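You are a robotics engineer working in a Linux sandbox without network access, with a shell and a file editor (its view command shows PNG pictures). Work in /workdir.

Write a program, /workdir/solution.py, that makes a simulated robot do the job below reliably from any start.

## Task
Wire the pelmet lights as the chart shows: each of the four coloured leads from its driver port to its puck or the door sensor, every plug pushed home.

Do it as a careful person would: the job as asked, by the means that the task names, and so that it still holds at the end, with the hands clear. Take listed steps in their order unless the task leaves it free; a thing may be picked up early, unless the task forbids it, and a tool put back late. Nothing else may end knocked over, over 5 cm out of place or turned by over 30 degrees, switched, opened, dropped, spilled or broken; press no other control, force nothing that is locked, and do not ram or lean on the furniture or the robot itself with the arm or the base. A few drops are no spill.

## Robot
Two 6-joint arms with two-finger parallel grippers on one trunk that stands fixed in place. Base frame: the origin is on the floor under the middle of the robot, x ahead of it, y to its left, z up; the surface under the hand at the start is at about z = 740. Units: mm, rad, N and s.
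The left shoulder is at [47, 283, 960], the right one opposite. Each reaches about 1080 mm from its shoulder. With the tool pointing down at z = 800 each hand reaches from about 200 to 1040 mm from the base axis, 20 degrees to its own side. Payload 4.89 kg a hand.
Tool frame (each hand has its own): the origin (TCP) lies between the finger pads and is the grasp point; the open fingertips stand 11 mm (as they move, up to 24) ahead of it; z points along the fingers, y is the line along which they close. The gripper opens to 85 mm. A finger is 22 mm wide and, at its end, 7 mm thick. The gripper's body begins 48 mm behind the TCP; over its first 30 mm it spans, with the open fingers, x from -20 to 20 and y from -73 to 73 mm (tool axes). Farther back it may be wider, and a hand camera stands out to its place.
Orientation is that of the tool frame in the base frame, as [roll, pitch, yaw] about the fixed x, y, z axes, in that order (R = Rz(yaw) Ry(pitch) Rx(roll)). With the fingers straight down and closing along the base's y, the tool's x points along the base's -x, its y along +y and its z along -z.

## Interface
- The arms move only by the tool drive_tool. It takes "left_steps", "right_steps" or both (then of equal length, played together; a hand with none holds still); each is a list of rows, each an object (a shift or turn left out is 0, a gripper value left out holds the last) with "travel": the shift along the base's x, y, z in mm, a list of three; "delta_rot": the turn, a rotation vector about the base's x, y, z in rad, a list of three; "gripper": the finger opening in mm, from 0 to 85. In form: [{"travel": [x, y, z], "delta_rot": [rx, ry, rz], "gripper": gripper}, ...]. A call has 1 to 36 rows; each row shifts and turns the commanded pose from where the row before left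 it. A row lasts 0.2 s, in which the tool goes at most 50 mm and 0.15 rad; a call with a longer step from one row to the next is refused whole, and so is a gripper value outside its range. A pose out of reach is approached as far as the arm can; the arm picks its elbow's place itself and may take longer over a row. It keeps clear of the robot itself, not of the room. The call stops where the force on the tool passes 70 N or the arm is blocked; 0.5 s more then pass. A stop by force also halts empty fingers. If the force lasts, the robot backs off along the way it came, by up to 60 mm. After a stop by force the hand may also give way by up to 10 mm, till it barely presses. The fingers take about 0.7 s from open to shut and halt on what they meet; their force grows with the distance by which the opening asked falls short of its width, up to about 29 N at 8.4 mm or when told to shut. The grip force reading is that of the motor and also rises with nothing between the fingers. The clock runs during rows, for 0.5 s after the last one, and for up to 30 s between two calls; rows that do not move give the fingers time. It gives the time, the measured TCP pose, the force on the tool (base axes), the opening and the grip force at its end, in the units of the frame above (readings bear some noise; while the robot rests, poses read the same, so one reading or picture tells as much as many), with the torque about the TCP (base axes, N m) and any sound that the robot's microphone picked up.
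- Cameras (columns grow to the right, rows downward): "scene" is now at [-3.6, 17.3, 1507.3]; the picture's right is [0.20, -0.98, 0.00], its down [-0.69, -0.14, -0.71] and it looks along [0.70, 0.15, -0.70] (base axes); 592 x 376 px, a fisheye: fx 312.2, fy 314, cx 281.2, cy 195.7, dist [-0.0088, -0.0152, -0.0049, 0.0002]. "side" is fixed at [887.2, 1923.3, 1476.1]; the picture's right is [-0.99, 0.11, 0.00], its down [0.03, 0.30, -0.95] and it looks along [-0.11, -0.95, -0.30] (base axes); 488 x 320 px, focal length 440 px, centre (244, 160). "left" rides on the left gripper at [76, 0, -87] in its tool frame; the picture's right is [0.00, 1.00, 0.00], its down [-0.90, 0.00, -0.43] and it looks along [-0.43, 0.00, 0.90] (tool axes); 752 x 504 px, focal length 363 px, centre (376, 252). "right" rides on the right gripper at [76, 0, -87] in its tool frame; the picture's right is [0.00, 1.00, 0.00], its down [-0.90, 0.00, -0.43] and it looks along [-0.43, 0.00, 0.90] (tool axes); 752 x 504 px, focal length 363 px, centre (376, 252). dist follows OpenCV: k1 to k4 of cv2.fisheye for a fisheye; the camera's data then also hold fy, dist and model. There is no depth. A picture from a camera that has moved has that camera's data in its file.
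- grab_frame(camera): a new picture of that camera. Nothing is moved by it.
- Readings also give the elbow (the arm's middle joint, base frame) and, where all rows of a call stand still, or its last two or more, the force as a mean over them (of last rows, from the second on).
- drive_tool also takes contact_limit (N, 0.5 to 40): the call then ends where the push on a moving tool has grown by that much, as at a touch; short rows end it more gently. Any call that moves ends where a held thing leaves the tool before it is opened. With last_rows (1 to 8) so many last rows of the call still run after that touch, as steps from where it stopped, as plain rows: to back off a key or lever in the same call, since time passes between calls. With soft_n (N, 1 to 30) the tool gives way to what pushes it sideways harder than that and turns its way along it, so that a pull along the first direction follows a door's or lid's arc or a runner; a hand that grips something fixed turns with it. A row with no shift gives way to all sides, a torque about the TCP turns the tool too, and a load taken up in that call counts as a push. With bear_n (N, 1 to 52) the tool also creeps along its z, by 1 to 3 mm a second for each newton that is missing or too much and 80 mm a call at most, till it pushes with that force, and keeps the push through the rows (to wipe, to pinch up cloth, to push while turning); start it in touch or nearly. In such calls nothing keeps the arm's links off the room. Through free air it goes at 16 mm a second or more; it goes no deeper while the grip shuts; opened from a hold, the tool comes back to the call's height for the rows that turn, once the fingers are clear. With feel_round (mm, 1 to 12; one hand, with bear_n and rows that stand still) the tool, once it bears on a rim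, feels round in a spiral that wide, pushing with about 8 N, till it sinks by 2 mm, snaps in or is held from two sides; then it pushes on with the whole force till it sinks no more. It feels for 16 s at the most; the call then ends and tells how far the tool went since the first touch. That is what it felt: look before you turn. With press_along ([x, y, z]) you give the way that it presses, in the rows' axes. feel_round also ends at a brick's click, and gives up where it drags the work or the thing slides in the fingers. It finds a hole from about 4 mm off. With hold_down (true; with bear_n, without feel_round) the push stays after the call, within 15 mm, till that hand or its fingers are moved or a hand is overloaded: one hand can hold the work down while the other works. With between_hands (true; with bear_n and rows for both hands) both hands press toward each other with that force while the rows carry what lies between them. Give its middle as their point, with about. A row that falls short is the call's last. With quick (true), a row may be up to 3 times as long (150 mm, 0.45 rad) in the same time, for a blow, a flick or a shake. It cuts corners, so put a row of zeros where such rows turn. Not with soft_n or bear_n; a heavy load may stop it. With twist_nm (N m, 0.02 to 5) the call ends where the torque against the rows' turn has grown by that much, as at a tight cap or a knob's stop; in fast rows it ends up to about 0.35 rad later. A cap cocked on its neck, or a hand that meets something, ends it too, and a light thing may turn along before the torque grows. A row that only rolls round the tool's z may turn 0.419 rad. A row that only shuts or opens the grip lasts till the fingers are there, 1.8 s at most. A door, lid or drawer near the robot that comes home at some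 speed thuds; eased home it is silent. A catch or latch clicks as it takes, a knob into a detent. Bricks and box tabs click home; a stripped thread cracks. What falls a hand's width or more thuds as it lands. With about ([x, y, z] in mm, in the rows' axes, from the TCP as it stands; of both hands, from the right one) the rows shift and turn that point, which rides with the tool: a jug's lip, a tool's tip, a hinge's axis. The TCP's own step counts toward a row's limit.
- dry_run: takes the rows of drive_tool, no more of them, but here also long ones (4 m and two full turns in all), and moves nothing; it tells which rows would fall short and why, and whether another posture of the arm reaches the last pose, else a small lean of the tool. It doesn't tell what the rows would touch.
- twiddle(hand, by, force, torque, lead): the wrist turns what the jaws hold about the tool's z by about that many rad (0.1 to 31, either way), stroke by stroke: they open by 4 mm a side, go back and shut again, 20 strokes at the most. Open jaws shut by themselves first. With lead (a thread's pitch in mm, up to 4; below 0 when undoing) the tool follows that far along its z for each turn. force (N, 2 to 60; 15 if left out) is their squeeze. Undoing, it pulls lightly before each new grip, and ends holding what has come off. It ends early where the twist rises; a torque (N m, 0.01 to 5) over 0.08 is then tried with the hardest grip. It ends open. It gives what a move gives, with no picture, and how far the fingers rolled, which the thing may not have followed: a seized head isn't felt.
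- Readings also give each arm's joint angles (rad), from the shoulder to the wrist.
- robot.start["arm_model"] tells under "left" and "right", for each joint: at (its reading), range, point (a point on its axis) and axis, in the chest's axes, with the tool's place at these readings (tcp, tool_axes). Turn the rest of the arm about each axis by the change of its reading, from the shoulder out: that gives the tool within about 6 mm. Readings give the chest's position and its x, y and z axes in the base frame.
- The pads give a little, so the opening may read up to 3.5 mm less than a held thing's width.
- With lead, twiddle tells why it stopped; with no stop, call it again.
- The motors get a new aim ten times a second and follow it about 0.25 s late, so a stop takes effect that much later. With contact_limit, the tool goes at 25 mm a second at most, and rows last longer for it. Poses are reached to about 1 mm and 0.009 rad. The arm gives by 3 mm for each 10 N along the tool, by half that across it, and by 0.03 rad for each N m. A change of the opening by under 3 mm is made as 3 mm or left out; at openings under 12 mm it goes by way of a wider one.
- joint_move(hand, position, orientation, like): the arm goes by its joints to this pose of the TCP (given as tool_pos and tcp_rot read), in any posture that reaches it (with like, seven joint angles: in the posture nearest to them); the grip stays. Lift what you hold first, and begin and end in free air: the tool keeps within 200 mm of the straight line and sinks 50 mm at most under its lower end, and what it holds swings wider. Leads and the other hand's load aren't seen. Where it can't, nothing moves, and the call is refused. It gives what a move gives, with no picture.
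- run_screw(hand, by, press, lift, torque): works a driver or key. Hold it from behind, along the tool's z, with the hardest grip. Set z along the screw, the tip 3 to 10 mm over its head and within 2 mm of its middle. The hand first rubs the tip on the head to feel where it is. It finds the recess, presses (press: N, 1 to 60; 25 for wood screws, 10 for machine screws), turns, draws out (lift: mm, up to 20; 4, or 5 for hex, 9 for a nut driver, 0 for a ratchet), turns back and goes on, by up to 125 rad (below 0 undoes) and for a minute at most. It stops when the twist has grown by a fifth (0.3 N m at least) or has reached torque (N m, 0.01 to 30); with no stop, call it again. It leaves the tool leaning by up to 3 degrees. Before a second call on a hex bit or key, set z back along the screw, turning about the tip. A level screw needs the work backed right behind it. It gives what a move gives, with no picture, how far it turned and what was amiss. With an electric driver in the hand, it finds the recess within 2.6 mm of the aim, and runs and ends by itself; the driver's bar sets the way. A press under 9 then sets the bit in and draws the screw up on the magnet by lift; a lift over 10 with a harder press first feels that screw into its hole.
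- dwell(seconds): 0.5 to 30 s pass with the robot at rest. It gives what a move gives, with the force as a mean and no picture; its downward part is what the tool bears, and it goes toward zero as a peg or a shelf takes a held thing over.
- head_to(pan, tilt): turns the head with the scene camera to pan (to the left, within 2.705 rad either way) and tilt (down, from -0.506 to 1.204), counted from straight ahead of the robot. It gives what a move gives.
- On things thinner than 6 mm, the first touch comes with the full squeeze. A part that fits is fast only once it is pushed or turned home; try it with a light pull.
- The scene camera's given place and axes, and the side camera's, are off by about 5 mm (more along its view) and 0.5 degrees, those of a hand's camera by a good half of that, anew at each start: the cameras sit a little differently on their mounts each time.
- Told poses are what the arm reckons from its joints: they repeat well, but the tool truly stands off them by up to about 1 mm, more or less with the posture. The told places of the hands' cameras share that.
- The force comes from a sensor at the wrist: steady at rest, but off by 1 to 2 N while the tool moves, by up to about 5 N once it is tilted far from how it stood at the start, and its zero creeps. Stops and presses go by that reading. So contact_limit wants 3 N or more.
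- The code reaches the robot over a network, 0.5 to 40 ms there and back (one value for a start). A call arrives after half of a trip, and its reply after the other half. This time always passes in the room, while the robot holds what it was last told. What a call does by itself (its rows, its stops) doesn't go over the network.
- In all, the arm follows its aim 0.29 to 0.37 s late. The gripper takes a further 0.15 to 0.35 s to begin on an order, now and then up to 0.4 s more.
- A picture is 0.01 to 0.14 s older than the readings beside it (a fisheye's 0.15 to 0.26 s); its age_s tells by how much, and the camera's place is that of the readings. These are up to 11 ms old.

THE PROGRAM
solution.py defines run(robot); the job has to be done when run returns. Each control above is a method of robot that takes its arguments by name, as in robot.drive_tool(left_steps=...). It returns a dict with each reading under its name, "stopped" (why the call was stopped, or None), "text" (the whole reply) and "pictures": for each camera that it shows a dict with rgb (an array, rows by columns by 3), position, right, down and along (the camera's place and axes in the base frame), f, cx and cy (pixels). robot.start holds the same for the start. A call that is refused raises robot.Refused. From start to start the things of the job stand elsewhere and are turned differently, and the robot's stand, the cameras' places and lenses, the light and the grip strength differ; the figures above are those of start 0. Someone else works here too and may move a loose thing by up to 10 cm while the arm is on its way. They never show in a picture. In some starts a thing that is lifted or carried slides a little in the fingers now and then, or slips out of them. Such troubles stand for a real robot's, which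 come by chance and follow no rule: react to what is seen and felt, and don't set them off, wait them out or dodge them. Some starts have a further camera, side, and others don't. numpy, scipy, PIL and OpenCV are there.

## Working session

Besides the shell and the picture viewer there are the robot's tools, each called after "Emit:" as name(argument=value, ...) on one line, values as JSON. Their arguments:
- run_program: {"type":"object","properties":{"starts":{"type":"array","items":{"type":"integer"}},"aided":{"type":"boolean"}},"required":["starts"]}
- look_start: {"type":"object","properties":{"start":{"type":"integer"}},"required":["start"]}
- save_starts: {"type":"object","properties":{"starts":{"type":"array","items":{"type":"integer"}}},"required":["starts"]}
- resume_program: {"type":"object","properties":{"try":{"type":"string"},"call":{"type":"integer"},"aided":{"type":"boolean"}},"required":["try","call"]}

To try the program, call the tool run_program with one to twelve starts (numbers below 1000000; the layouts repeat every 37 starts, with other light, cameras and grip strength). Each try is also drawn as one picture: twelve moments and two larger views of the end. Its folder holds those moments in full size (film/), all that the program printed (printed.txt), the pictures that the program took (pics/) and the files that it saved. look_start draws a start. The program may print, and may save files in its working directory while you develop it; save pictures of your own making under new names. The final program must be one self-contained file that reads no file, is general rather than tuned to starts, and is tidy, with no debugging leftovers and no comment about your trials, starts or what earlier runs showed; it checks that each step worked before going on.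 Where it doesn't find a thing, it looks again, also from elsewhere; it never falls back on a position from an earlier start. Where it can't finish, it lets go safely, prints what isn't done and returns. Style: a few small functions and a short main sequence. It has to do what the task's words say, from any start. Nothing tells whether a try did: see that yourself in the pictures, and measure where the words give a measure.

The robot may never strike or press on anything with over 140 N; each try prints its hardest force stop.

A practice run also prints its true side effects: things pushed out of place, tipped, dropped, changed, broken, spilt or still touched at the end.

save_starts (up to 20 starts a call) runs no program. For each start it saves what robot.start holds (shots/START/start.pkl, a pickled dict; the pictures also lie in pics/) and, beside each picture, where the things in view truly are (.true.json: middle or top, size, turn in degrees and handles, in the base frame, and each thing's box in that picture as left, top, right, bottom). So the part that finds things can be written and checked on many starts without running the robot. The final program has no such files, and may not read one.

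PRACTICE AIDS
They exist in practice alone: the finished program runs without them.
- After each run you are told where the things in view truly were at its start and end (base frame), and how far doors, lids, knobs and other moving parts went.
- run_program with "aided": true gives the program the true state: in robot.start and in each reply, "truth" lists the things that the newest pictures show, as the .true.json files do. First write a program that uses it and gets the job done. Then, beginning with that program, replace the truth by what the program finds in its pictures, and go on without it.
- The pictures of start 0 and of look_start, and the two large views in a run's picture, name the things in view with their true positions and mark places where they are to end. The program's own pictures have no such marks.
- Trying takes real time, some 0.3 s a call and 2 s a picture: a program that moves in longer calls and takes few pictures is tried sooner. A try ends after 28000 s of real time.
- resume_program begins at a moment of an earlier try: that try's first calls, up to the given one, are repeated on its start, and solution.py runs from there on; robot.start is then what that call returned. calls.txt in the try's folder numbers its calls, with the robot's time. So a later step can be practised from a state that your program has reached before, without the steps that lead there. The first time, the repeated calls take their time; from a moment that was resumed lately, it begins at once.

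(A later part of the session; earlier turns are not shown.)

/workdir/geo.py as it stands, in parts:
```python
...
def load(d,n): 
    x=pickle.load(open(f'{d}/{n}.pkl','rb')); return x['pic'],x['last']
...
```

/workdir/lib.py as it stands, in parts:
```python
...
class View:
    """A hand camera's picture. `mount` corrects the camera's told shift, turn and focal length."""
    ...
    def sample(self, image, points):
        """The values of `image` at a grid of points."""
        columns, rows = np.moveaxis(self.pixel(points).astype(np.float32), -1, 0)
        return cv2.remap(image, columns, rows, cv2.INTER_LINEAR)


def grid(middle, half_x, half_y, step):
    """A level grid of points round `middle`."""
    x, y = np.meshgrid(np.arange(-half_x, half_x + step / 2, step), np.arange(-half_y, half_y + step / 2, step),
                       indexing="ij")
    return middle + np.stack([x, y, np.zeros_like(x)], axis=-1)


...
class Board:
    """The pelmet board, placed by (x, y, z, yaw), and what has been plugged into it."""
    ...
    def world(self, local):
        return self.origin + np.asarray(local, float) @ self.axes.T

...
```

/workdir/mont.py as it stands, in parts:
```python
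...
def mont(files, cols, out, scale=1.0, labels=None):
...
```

View /workdir/viz/a.png

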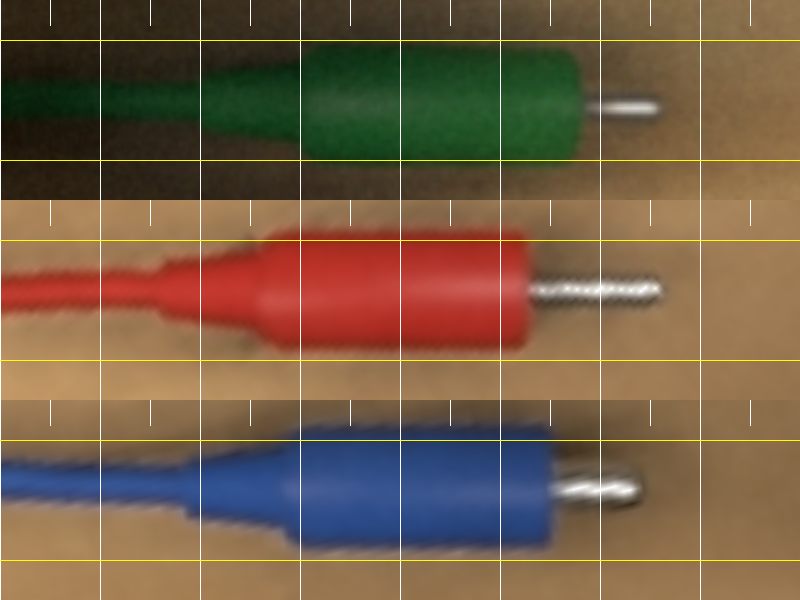

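```bash
cd /workdir && ls && ls runs && cat src/p1.py
```

```text
calan.py
colan.py
explib.py
geo.py
lib.py
mont.py
ortho.py
pics
runs
shots
solution.py
src
start0
viz
002_start1
004_start0
005_start0
006_start0
007_start0
008_start0
008_start41
009_start0
009_start62
010_start0
010_start62
011_start0
011_start62
012_start38
012_start39
012_start40
012_start43
012_start49
012_start50
012_start53
012_start54
012_start61
012_start66
012_start70
012_start72
"""Wires the pelmet lights: four coloured leads, each from its driver port to its puck or the door sensor.

A plug is gripped where it lies with the hand leaning over its cord. A quarter turn of the hand stands it
upright, and it is pushed into its socket from the front of the board. Units: mm, rad, N.
"""
import itertools

import cv2
import numpy as np
from scipy import ndimage
from scipy.optimize import least_squares
from scipy.spatial.transform import Rotation

UP = np.array([0.0, 0.0, 1.0])
TABLE = 740.0
REACH = 803.0

# The board's frame: x towards the chart, y to the left, z up from the table; the origin lies in front of the
# driver's middle, in line with the pucks' sockets.
SOCKETS = {
    "puck 1": (0, 280, 37), "puck 2": (0, 170, 37), "puck 3": (0, -170, 37), "door sensor": (0, -280, 37),
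    "port 1": (29, 60, 47), "port 2": (29, 20, 47), "port 3": (29, -20, 47), "door port": (29, -60, 47),
}

# The hand camera's place in the tool's frame, and a line of sight that passes clear above the fingers.
CAMERA = np.array([76.0, 0.0, -87.0])
SIGHT = np.array([-0.25, 0.0, 0.968])


class Trouble(Exception):
    """A step did not work."""


def unit(vector):
    return vector / np.linalg.norm(vector, axis=-1, keepdims=True)


def level(azimuth):
    return np.array([np.cos(azimuth), np.sin(azimuth), 0.0])


def azimuth_of(vector):
    return np.arctan2(vector[1], vector[0]) % (2 * np.pi)


def tool_axes(heading, tilt):
    """The jaws close level; the camera's side faces `heading`, and the fingers point that way by `tilt`."""
    x = level(heading) * np.cos(tilt) + UP * np.sin(tilt)
    z = level(heading) * np.sin(tilt) - UP * np.cos(tilt)
    return np.stack([x, np.cross(z, x), z], axis=1)


class View:
    """A hand camera's picture. `mount` corrects the camera's told shift, turn and focal length."""

    def __init__(self, picture, mount):
        self.picture, self.rgb = picture, picture["rgb"]
        told = np.stack([picture["right"], picture["down"], picture["along"]], axis=1)
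        self.origin = picture["position"] + told @ mount[:3]
        self.axes = told @ Rotation.from_rotvec(mount[3:6]).as_matrix()
        self.focal = picture["f"] * (1 + mount[6])
        self.centre = np.array([picture["cx"], picture["cy"]])

    def pixel(self, points):
        local = (points - self.origin) @ self.axes
        return self.centre + self.focal * local[..., :2] / np.maximum(local[..., 2:], 1.0)

    def at_height(self, point, z):
        """Where the line of sight through `point` has the height z."""
        return self.origin + (point - self.origin) * (z - self.origin[2]) / (point[..., 2:] - self.origin[2])

    def sample(self, image, points):
        """The values of `image` at a grid of points."""
        columns, rows = np.moveaxis(self.pixel(points).astype(np.float32), -1, 0)
        return cv2.remap(image, columns, rows, cv2.INTER_LINEAR)


def grid(middle, half_x, half_y, step):
    """A level grid of points round `middle`."""
    x, y = np.meshgrid(np.arange(-half_x, half_x + step / 2, step), np.arange(-half_y, half_y + step / 2, step),
                       indexing="ij")
    return middle + np.stack([x, y, np.zeros_like(x)], axis=-1)


class Arm:
    """One arm with its camera. A pose is (position, heading, tilt), as in tool_axes."""

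    def __init__(self, robot, name):
        self.robot, self.name = robot, name
        self.side = 1 if name == "left" else -1
        self.reading = robot.start
        self.mount = np.zeros(7)
        self.heard = ""
        self.shoulder = np.add(robot.start["chest position"], robot.start["arm_model"][name]["point"][0])

    def read(self, key):
        return np.array(self.reading[f"{self.name}_{key}"], float)

    @property
    def position(self):
        return self.read("tool_pos")

    @property
    def axes(self):
        return Rotation.from_euler("xyz", self.read("tcp_rot")).as_matrix()

    @property
    def pose(self):
        x, y, z = self.axes.T
        return self.position, np.arctan2(y[0], -y[1]) % (2 * np.pi), np.arctan2(x[2], -z[2])

    def stretch(self, pose):
        """How far the pose puts the forearm's end from the shoulder, and the bearing of the arm."""
        position, heading, tilt = pose
        fingers = tool_axes(heading, tilt)[:, 2]
        wrist = position - 242 * fingers - self.shoulder
        bearing = np.arctan2(wrist[1], wrist[0]) + self.side * np.arcsin(134 / max(np.hypot(*wrist[:2]), 134))
        forearm_end = wrist - 100 * unit(np.cross(fingers, level(bearing + np.pi / 2)))
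        return np.hypot(forearm_end @ level(bearing), forearm_end[2]), bearing

    def reaches(self, pose):
        """Whether the pose leaves the elbow bent and the last joint short of its stops."""
        stretch, bearing = self.stretch(pose)
        return stretch < REACH - 5 and abs(pose[1] - np.pi - bearing) < 2.5 and abs(pose[1] - np.pi) < 2.8

    def drawn_in(self, pose):
        """The pose, shifted towards the shoulder if it is too far out."""
        position, heading, tilt = pose
        for _ in range(3):
            stretch, bearing = self.stretch((position, heading, tilt))
            position = position - level(bearing) * max(stretch - REACH, 0.0)
        return position, heading, tilt

    def drive(self, rows, **options):
        """Plays rows; returns why they were stopped, if they were."""
        for first in range(0, len(rows), 36):
            self.reading = self.robot.drive_tool(**{f"{self.name}_steps": rows[first:first + 36]}, **options)
            self.heard += f" {self.reading.get('heard') or ''}"
            if self.reading["stopped"]:
                return self.reading["stopped"]
        return None

    def rows(self, poses, step):
        """Rows that lead through the poses, in lines as straight as the arm's reach allows."""
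        rows, start, position, axes = [], np.hstack(self.pose), self.position, self.axes
        for pose in poses:
            change = np.hstack(pose) - start
            count = int(max(np.linalg.norm(change[:3]) / step, np.linalg.norm(change[3:]) / 0.13)) + 1
            for now in start + np.outer(np.arange(1, count + 1) / count, change):
                travel = self.drawn_in((now[:3], *now[3:]))[0] - position
                turn = Rotation.from_matrix(tool_axes(*now[3:]) @ axes.T).as_rotvec()
                parts = int(max(np.linalg.norm(travel) / 49.5, np.linalg.norm(turn) / 0.148)) + 1
                rows += [{"travel": (travel / parts).tolist(), "delta_rot": (turn / parts).tolist()}] * parts
                position, axes = position + travel, tool_axes(*now[3:])
            start = start + change
        return rows

    def move(self, *poses, step=45.0, opening=None):
        """Goes through the poses in free air and comes to rest at the last."""
        rows = self.rows(poses, step) + [{}]
        if opening is not None:
            rows[0] = {**rows[0], "gripper": float(opening)}
        if self.drive(rows) or np.linalg.norm(self.position - poses[-1][0]) > 12:
            raise Trouble(f"the {self.name} hand did not get where it was sent")

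    def grip(self, opening):
        self.drive([{"gripper": float(opening)}])

    def look(self):
        return View(self.robot.grab_frame(camera=self.name)["pictures"][self.name], self.mount)


def look_at(arm, target, distance, heading=np.pi, tilt=0.25):
    """Takes a picture of `target` from that distance, with the hand turned as nearly so as its reach allows."""
    changes = itertools.product(np.arange(-1.0, 1.01, 0.1), np.arange(-0.6, 0.61, 0.05))
    for turn, lean in sorted(changes, key=lambda change: np.hypot(change[0], 2 * change[1])):
        axes = tool_axes(heading + turn, tilt + lean)
        pose = (target - axes @ (CAMERA + SIGHT * distance), heading + turn, tilt + lean)
        if abs(pose[2]) < 0.9 and arm.reaches(pose):
            arm.move(pose, opening=85)
            return arm.look()
    raise Trouble(f"the {arm.name} hand cannot reach a place to look from")


def park(arm):
    """Takes a hand up and to its own side, out of the other's way."""
    position, heading, tilt = arm.pose
    rest = np.array([500.0, 520.0 * arm.side, TABLE + 330])
    if np.linalg.norm(position - rest) > 20:
        above = np.array([position[0], position[1], max(position[2], TABLE + 260)])
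        arm.move((above, heading, tilt), (rest, np.pi, 0.0), opening=85)
```

```bash
cd /workdir && cat src/p2.py src/dbg.py src/exp1.py && cat mont.py ortho.py explib.py
```

```text
class Board:
    """The pelmet board, placed by (x, y, z, yaw), and what has been plugged into it."""

    def __init__(self, place):
        self.origin, self.yaw = np.array(place[:3], float), place[3]
        self.axes = Rotation.from_euler("z", self.yaw).as_matrix()
        self.filled = set()

    def world(self, local):
        return self.origin + np.asarray(local, float) @ self.axes.T

    def local(self, world):
        return (world - self.origin) @ self.axes

    def socket(self, name):
        return self.world(SOCKETS[name])


def dark_spots(view, points, step):
    """The middles of the small dark spots on a light ground, on a level grid of points."""
    grey = view.sample(view.rgb.astype(np.float32).mean(axis=2), points)
    size = int(7.5 / step)
    radius = np.hypot(*np.mgrid[-size:size + 1, -size:size + 1]) * step
    ring = ((radius > 6) & (radius <= 7.5)).astype(np.uint8)
    smooth = cv2.GaussianBlur(grey, (0, 0), 1 / step)
    around = cv2.erode(smooth, ring)
    contrast = (around - smooth) / (around + 20)
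    peaks = (contrast > 0.25) & (contrast == ndimage.maximum_filter(contrast, 2 * size))
    spots = []
    for i, j in np.argwhere(peaks[size:-size, size:-size]):
        window = np.s_[i:i + 2 * size + 1, j:j + 2 * size + 1]
        weight = np.maximum(0.85 * around[i + size, j + size] - grey[window], 0) * (radius < 5.5)
        spots.append(np.tensordot(weight, points[window], 2) / weight.sum())
    return np.reshape(spots, (-1, 3))


def match_board(views):
    """The board whose pattern of sockets fits the dark spots in the views, or None."""
    area = grid(np.array([800.0, 0.0, TABLE + 43]), 260, 620, 1.0)
    seen = [(view, dark_spots(view, area, 1.0)) for view in views]
    layout = np.array(list(SOCKETS.values()), float)
    spots = np.array([np.vstack([view.at_height(found, TABLE + z) for view, found in seen]) for z in layout[:, 2]])
    if spots.shape[1] < 6:
        return None
    best, least = None, 8 * 12.0
    for yaw in np.arange(-0.5, 0.51, 0.02):
        turned = Board((0, 0, 0, yaw)).world(layout)
        votes = spots - turned[:, None]
        misses = np.linalg.norm(votes.reshape(-1, 1, 1, 3) - votes, axis=-1).min(axis=2)
        costs = np.minimum(misses, 12).sum(axis=1)
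        k = costs.argmin()
        if costs[k] < least and (misses[k] < 12).sum() >= 6:
            best, least = Board((*votes.reshape(-1, 3)[k], yaw)), costs[k]
    return best


def find_board(arms):
    """Looks for the board, first from where the hands stand and then from other places."""
    board = match_board([arm.look() for arm in arms])
    for x in (850, 720, 950):
        board = board or match_board([look_at(arm, np.array([x, 190.0 * arm.side, TABLE]), 420, tilt=-0.1)
                                      for arm in arms])
    if board is None:
        raise Trouble("the board was not found")
    return board


def sight_sockets(arm, board):
    """Views the sockets from several sides; returns (picture, socket, pixel) for each one seen."""
    sightings = []
    for y, turn, tilt in ((170, 0.0, 0.2), (200, 1.3, 0.5), (100, 1.0, -0.1), (40, 0.0, -0.5),
                          (100, -1.0, -0.1), (120, -1.3, 0.5)):
        view = look_at(arm, board.world((0, y * arm.side, 43)), 240, np.pi + board.yaw + turn * arm.side, tilt)
        for name in SOCKETS:
            socket = board.socket(name)
            if np.linalg.norm(socket - view.origin) < 380:
                spots = dark_spots(view, grid(socket, 20, 20, 0.33), 0.33)
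                if len(spots) == 1:
                    sightings.append((view.picture, name, view.pixel(spots[0])))
    park(arm)
    return sightings


def calibrate(arms, board):
    """Finds the board's exact place together with how each hand's camera really sits."""
    sightings = [sight_sockets(arm, board) for arm in arms]
    if min(map(len, sightings)) < 12:
        raise Trouble("too few sockets were seen")
    spread = np.tile([3, 3, 3, 0.006, 0.006, 0.006, 0.005], 2)

    def errors(guess):
        placed, mounts = Board(guess[:4]), (guess[4:] * spread).reshape(2, 7)
        return np.concatenate([View(picture, mount).pixel(placed.socket(name)) - pixel
                               for mount, seen in zip(mounts, sightings) for picture, name, pixel in seen]
                              + [guess[4:]])

    fit = least_squares(errors, np.r_[board.origin, board.yaw, np.zeros(14)], loss="soft_l1", x_scale="jac")
    if np.median(np.abs(fit.fun)) > 1.5:
        raise Trouble("the sockets seen do not fit the board")
    for arm, mount in zip(arms, (fit.x[4:] * spread).reshape(2, 7)):
        arm.mount = mount
    return Board(fit.x[:4])


import pickle, time, sys, os
np.set_printoptions(precision=2,suppress=True,linewidth=200)
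_move=Arm.move
def _dmove(self,*poses,**k):
    p0=self.pose
    try: return _move(self,*poses,**k)
    except Trouble:
        print('MOVE FAILED',self.name,'from',np.hstack(p0),'via',[np.hstack(p) for p in poses],[self.reaches(p) for p in poses],'at',np.hstack(self.pose),self.read('joint angles'),self.read('ft_force'),self.reading['stopped'],[l for l in self.reading['text'].split('\n') if l.split(':')[0] not in self.reading]); raise
Arm.move=_dmove
import pickle, time
np.set_printoptions(precision=2,suppress=True,linewidth=200)
_ss=sight_sockets; ALL=[]
def sight_sockets(a,b):
    r=_ss(a,b); ALL.append(r); return r
def run(robot):
    arms=[Arm(robot,'left'),Arm(robot,'right')]
    board=find_board(arms)
    for a in arms: park(a)
    board=calibrate(arms,board)
    print('board',board.origin,'%.4f'%board.yaw,[len(s) for s in ALL], [a.mount*[1,1,1,1000,1000,1000,1000] for a in arms])
    out={'board':np.r_[board.origin,board.yaw],'mounts':[a.mount for a in arms],'sight':[[({k:v for k,v in p.items() if k!='rgb'},n,x) for p,n,x in s] for s in ALL],'views':[],'truth':[]}
    for a in arms:
        for tilt in (0.25,-0.1):
            v=look_at(a,board.world((-70,270*a.side,0)),370,np.pi+board.yaw,tilt); print(np.hstack(a.pose))
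            out['views'].append((v.picture,a.mount)); out['truth'].append(a.reading.get('truth'))
    pickle.dump(out,open('survey.pkl','wb'))
import sys, cv2, numpy as np
def mont(files, cols, out, scale=1.0, labels=None):
    ims=[]
    for i,f in enumerate(files):
        im=cv2.imread(f) if isinstance(f,str) else f.copy()
        if scale!=1: im=cv2.resize(im,None,fx=scale,fy=scale,interpolation=cv2.INTER_AREA if scale<1 else cv2.INTER_CUBIC)
        if labels: cv2.putText(im,str(labels[i]),(5,18),0,0.6,(0,255,255),2)
        ims.append(im)
    h=max(i.shape[0] for i in ims); w=max(i.shape[1] for i in ims)
    rows=(len(ims)+cols-1)//cols
    M=np.zeros((rows*h,cols*w,3),np.uint8)
    for k,im in enumerate(ims):
        r,c=divmod(k,cols); M[r*h:r*h+im.shape[0],c*w:c*w+im.shape[1]]=im
    cv2.imwrite(out,M)
import pickle, numpy as np, cv2, json
def proj(p, X):
    d=X-p['position']; x=d@p['right']; y=d@p['down']; z=d@p['along']
    if p.get('model')=='fisheye':
        r=np.hypot(x,y); th=np.arctan2(r,z); k=p['dist']
        td=th*(1+k[0]*th**2+k[1]*th**4+k[2]*th**6+k[3]*th**8)
        return np.stack([p['cx']+p['f']*td*x/r, p['cy']+p['fy']*td*y/r],-1)
    return np.stack([p['cx']+p['f']*x/z, p['cy']+p['f']*y/z],-1)
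def ortho(p,z,x0,x1,y0,y1,s):
    xs=np.arange(x1,x0,-s); ys=np.arange(y1,y0,-s)
    X,Y=np.meshgrid(xs,ys,indexing='ij')
    uv=proj(p,np.stack([X,Y,np.full_like(X,z)],-1)).astype(np.float32)
    return cv2.remap(p['rgb'],uv[...,0],uv[...,1],cv2.INTER_CUBIC)[...,::-1].copy()
import numpy as np, cv2, time, pickle
from scipy.spatial.transform import Rotation as Rot
UP=np.array([0,0,1.])
def unit(v): v=np.asarray(v,float); return v/np.linalg.norm(v)
def frame(z,x):
    z=unit(z); x=unit(np.asarray(x,float)-z*np.dot(x,z)); return np.stack([x,np.cross(z,x),z],1)
class Rig:
    def __init__(s,robot): s.r=robot; s.last=robot.start; s.n=0
    def pose(s,h): return np.array(s.last[h+'_tool_pos'],float), Rot.from_euler('xyz',s.last[h+'_tcp_rot']).as_matrix()
    def call(s,name,**k):
        t=time.time(); r=getattr(s.r,name)(**k); s.last={**s.last,**r}; s.dt=time.time()-t; return r
    def show(s,h,tag=''):
        l=s.last; print(tag,'t',l['time'],'dt %.1f'%s.dt,l[h+'_tool_pos'],l[h+'_tcp_rot'],'F',l[h+'_ft_force'],'T',l[h+'_torque'],'op',l[h+'_opening'],l[h+'_grasp_force'],'stop',l['stopped'],list(l['pictures']))
    def go(s,h,p=None,R=None,grip=None,step=40,turn=0.13,**k):
        p0,R0=s.pose(h); p=p0 if p is None else np.asarray(p,float); R=R0 if R is None else R
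        rv=Rot.from_matrix(R@R0.T).as_rotvec(); n=max(1,int(np.ceil(max(np.linalg.norm(p-p0)/step,np.linalg.norm(rv)/turn))))
        row={'travel':((p-p0)/n).tolist(),'delta_rot':(rv/n).tolist()}
        if grip is not None: row['gripper']=grip
        while n>0:
            m=min(n,36); r=s.call('drive_tool',**{h+'_steps':[row]*m},**k); n-=m
            if r['stopped']: break
        s.show(h,'go'); return r
    def grip(s,h,g): r=s.call('drive_tool',**{h+'_steps':[{'gripper':g}]}); s.show(h,'grip'); return r
    def pic(s,c,name):
        r=s.call('grab_frame',camera=c); p=r['pictures'][c]
        pickle.dump({'pic':p,'last':{k:v for k,v in s.last.items() if k!='pictures'}},open(name+'.pkl','wb')); cv2.imwrite(name+'.png',p['rgb'][...,::-1]); print('pic',name,'%.1f'%s.dt); return p
def lean(heading,tilt):
    d=np.array([np.cos(heading),np.sin(heading),0]); return frame(d*np.sin(tilt)-UP*np.cos(tilt),-d*np.cos(tilt)-UP*np.sin(tilt))
```

```bash
cd /workdir && ls viz runs/012_start38 runs/006_start0 && cat colan.py && python3 -c "
import pickle,numpy as np
d=pickle.load(open('runs/012_start38/survey.pkl','rb'))
print(d['board'],d['mounts'])
for t in d['truth'][0]: print(t)
"
```

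```text
runs/006_start0:
calls.txt
film
film.png
g6.pkl
g6.png
g6b.pkl
g6b.png
g7.pkl
g7.png
g8.pkl
g8.png
pics
printed.txt
r2.pkl
r2.png
r2b.pkl
r2b.png
r3.pkl
r3.png
r4.pkl
r4.png
solution.py

runs/012_start38:
calls.txt
film
film.png
pics
printed.txt
solution.py
survey.pkl

viz:
a.png
b.png
from lib import *
from mont import mont
import pickle,sys,glob,json
np.set_printoptions(precision=2,suppress=True,linewidth=200)
ims=[];C={}
for f in sorted(glob.glob('runs/01[12]_start*/survey.pkl')):
    d=pickle.load(open(f,'rb')); b=Board(d['board']); st=int(f.split('start')[1].split('/')[0])%37
    T=[t for t in json.load(open(f'shots/{st}/pics/000_left.true.json'))['things']+json.load(open(f'shots/{st}/pics/000_right.true.json'))['things'] if 'plug' in t['name']]
    row=[]
    for k,(p,m) in enumerate(d['views']):
        v=View(p,m); G=grid(b.world((-60,260*(1 if k<2 else -1),6)),170,340,1.0)
        im=v.sample(v.rgb,G); row.append(im[::-1,::-1,::-1].copy())
        wood=np.median(im[30:130,200:480].reshape(-1,3),0)
        if k in(0,2): print(st,wood,end=' ')
        for t in T:
            uv=v.pixel(np.array(t['centre']))
            if 30<uv[0]<720 and 10<uv[1]<300:
                c=np.median(v.sample(v.rgb,grid(np.array(t['centre']),3,8,1.)).reshape(-1,3),0); C.setdefault(t['name'],[]).append(np.log((c+8)/(wood+8)))
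    print()
    if st in(3,12,13,25): ims+= [row[0],row[2]] if st!=25 else [row[1],row[3]]
for n,c in C.items():
    c=np.array(c); F=np.c_[c.mean(1),c[:,0]-c[:,1],c[:,2]-c[:,1]]; print(n,np.percentile(F,[0,10,50,90,100],axis=0).T)
mont(ims,2,'viz/a.png',1)
[ 7.24298928e+02 -5.95777532e+01  7.40087627e+02  1.90401233e-03] [array([ 2.34177286e+00,  1.76351494e+00,  5.36724531e+00, -1.50960825e-03,
        2.80781976e-03,  2.46295241e-03,  6.01301611e-04]), array([ 1.58457321e+00, -1.27808129e+00,  5.79302815e+00,  2.43234228e-03,
        4.85569471e-03, -1.75625868e-03, -1.85860411e-03])]
{'name': 'blue lighting lead', 'centre': [643.0, -238.0, 743.0], 'corners': [[685.0, -377.0, 746.0], [594.0, -102.0, 746.0], [594.0, -102.0, 746.0], [685.0, -377.0, 746.0]], 'top_z': 746.0}
{'name': 'blue lead plug', 'centre': [588.0, -82.0, 746.0], 'size': [12.0, 12.0, 46.0], 'yaw': 18.0, 'tilt': 90, 'foot_top_z': [740.0, 752.0]}
{'name': 'green lighting lead', 'centre': [660.0, 209.0, 743.0], 'corners': [[671.0, 64.0, 746.0], [640.0, 352.0, 746.0], [640.0, 352.0, 746.0], [671.0, 64.0, 746.0]], 'top_z': 746.0}
{'name': 'green lead plug', 'centre': [674.0, 43.0, 746.0], 'size': [12.0, 12.0, 46.0], 'yaw': -174.0, 'tilt': 90, 'foot_top_z': [740.0, 752.0]}
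{'name': 'black lighting lead', 'centre': [607.0, 117.0, 743.0], 'corners': [[646.0, -23.0, 746.0], [560.0, 254.0, 746.0], [560.0, 254.0, 746.0], [646.0, -23.0, 746.0]], 'top_z': 746.0}
{'name': 'black lead plug', 'centre': [653.0, -43.0, 746.0], 'size': [12.0, 12.0, 46.0], 'yaw': -163.0, 'tilt': 90, 'foot_top_z': [740.0, 752.0]}
{'name': 'red lighting lead', 'centre': [675.0, -315.0, 747.0], 'corners': [[672.0, -169.0, 746.0], [672.0, -169.0, 746.0], [668.0, -459.0, 746.0], [668.0, -459.0, 746.0]], 'top_z': 756.0}
{'name': 'red lead plug', 'centre': [672.0, -146.0, 746.0], 'size': [12.0, 12.0, 51.0], 'yaw': -1.0, 'tilt': 90, 'foot_top_z': [739.0, 753.0]}
{'name': 'lighting chart', 'centre': [1030.0, -36.0, 873.0], 'size': [420.0, 193.0, 265.0], 'yaw': -77.0, 'tilt': 0, 'foot_top_z': [740.0, 1005.0]}
```

View /workdir/start0/pics/000_scene.png

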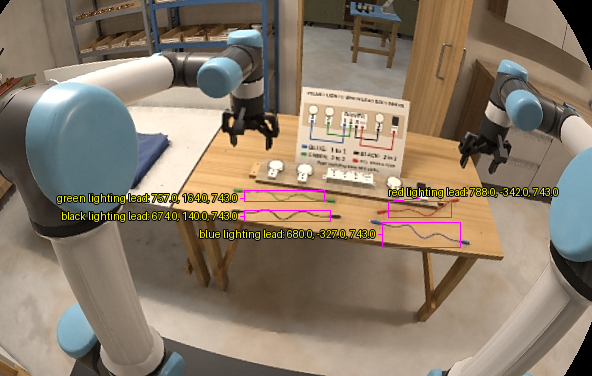

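```bash
cd /workdir && cat > ov.py <<'EOF'
from lib import *
from mont import mont
import pickle,sys,glob
ims=[];L=[]
for f in sorted(glob.glob('runs/01[12]_start*/survey.pkl')):
    d=pickle.load(open(f,'rb')); b=Board(d['board']); st=int(f.split('start')[1].split('/')[0])
    row=[]
    for k in (0,2):
        p,m=d['views'][k]; v=View(p,m); G=grid(b.world((-60,270*(1 if k<2 else -1),6)),150,310,1.3)
        row.append(v.sample(v.rgb,G)[::-1,::-1,::-1].copy())
    ims.append(np.hstack(row)); L.append('%d %s'%(st,d['board'][:2].round()))
mont(ims[:8],2,'viz/a.png',1,L); mont(ims[8:],2,'viz/b.png',1,L[8:])
EOF
python3 ov.py
```

```text
(no output)
```

View /workdir/viz/a.png

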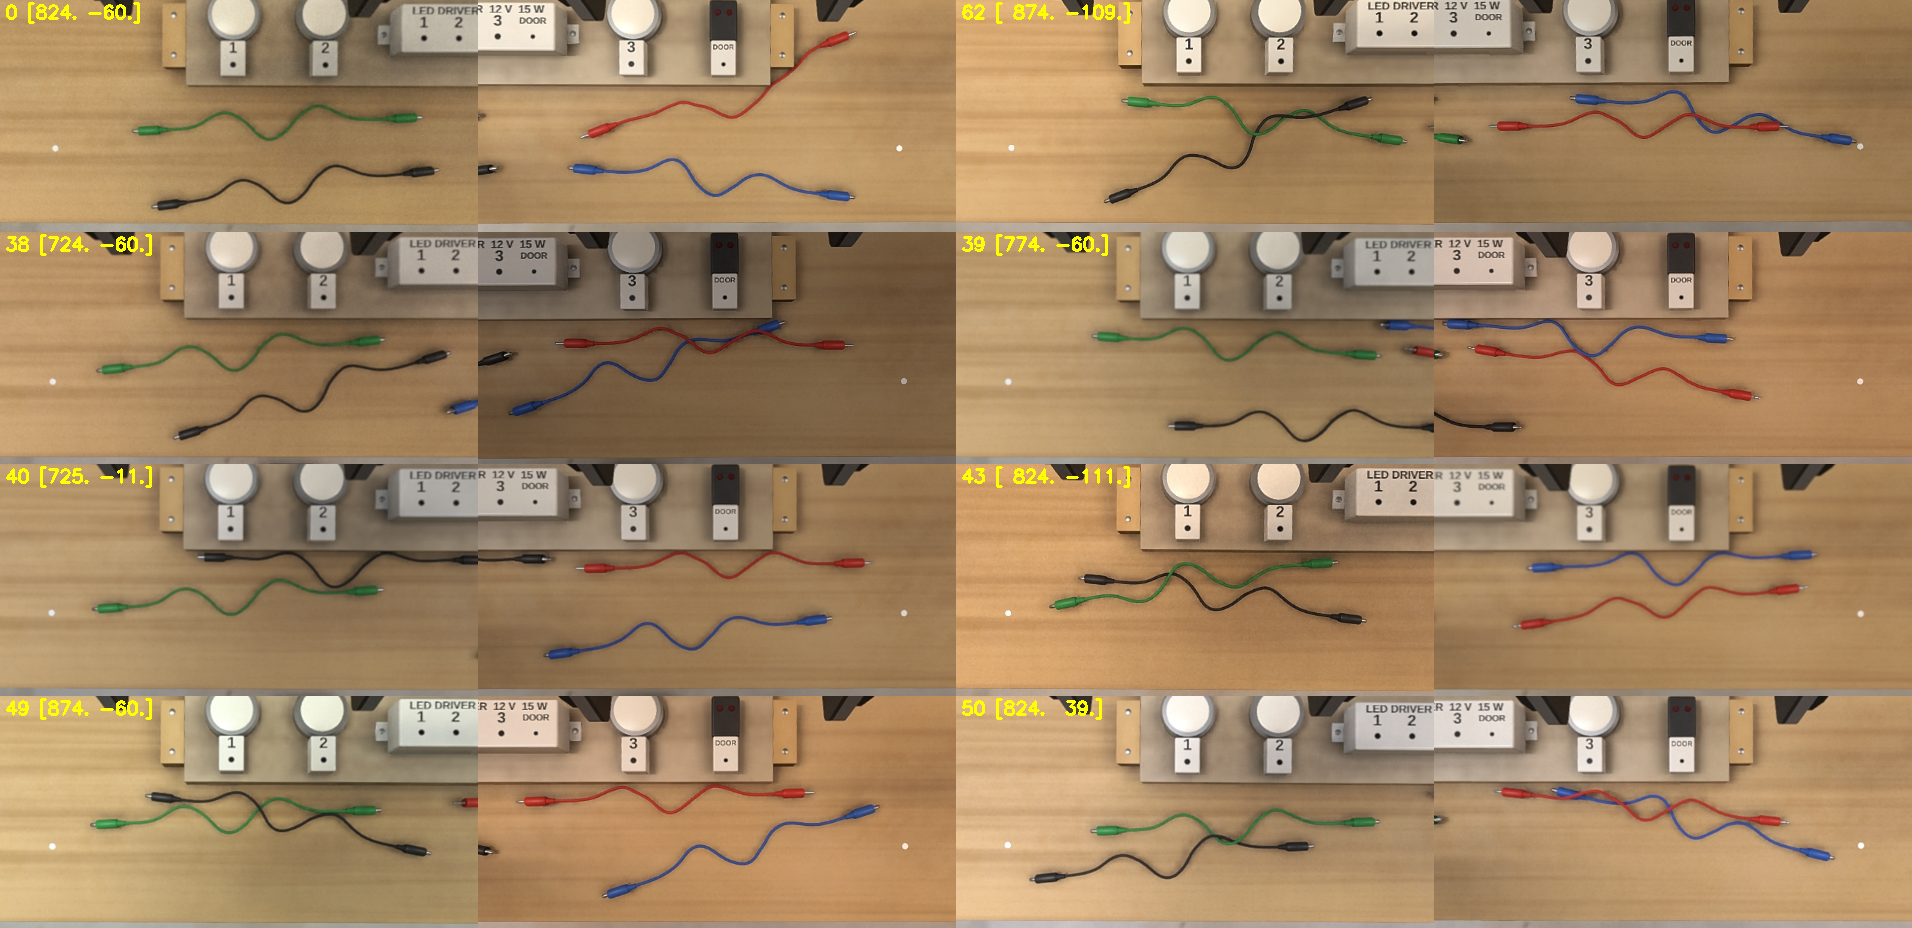

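View /workdir/viz/b.png

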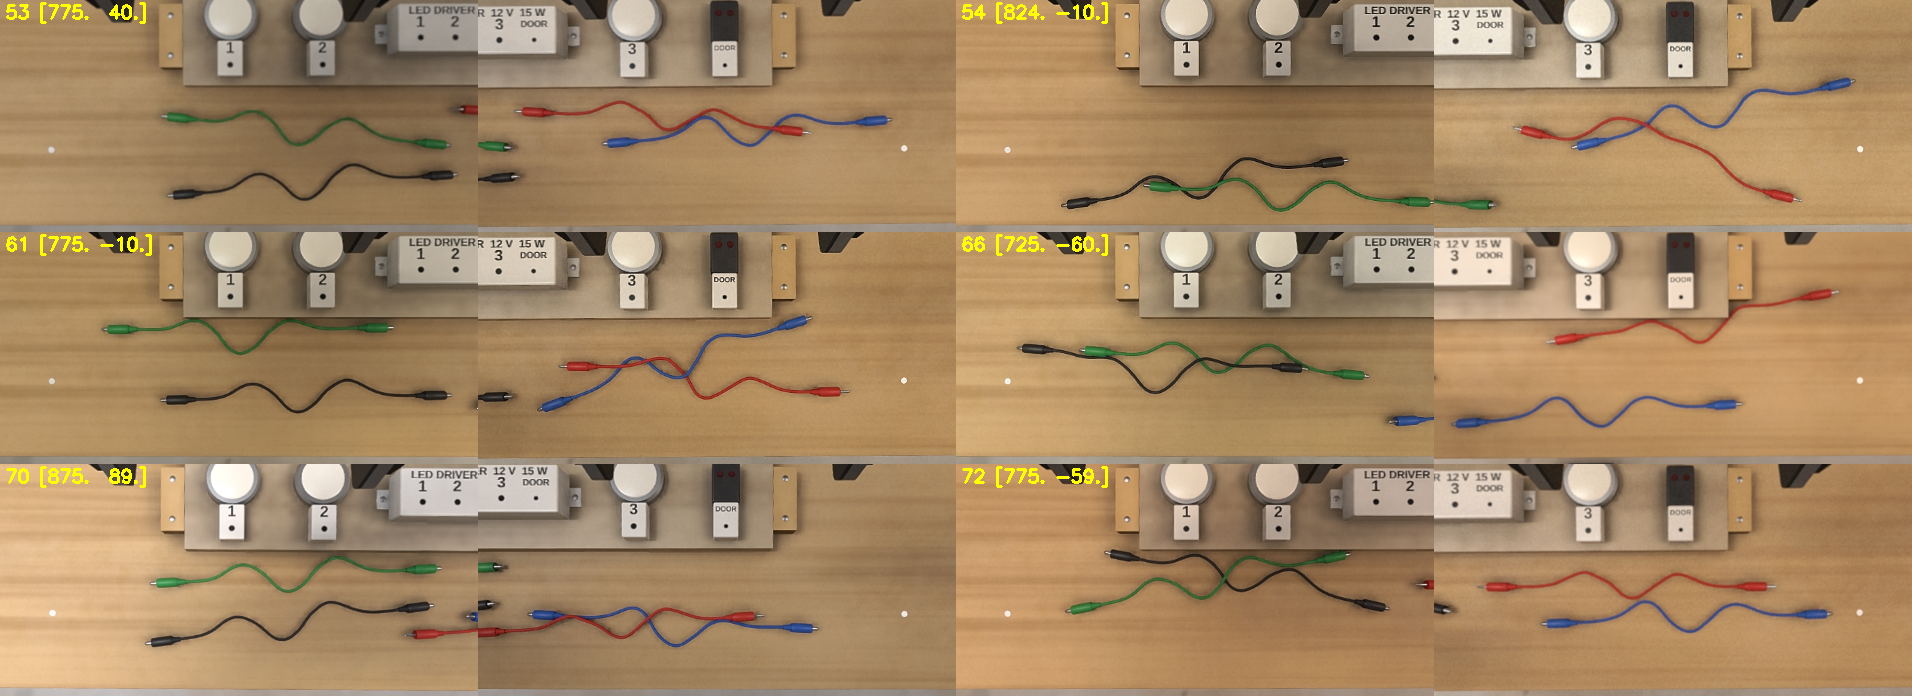

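```bash
cd /workdir && python3 -c "
from mont import mont
import glob
f=sorted(glob.glob('runs/005_start0/g*.png'))+['runs/006_start0/%s.png'%n for n in ('g6','g7','r2','r3')]
print(f)
mont(f[:12],3,'viz/a.png',0.8,[x[5:] for x in f])
"
```

```text
['runs/005_start0/g0.png', 'runs/005_start0/g1.png', 'runs/005_start0/g2.png', 'runs/005_start0/g3.png', 'runs/005_start0/g4.png', 'runs/005_start0/g5.png', 'runs/005_start0/g6.png', 'runs/005_start0/g7.png', 'runs/005_start0/g8.png', 'runs/005_start0/g9.png', 'runs/006_start0/g6.png', 'runs/006_start0/g7.png', 'runs/006_start0/r2.png', 'runs/006_start0/r3.png']
```

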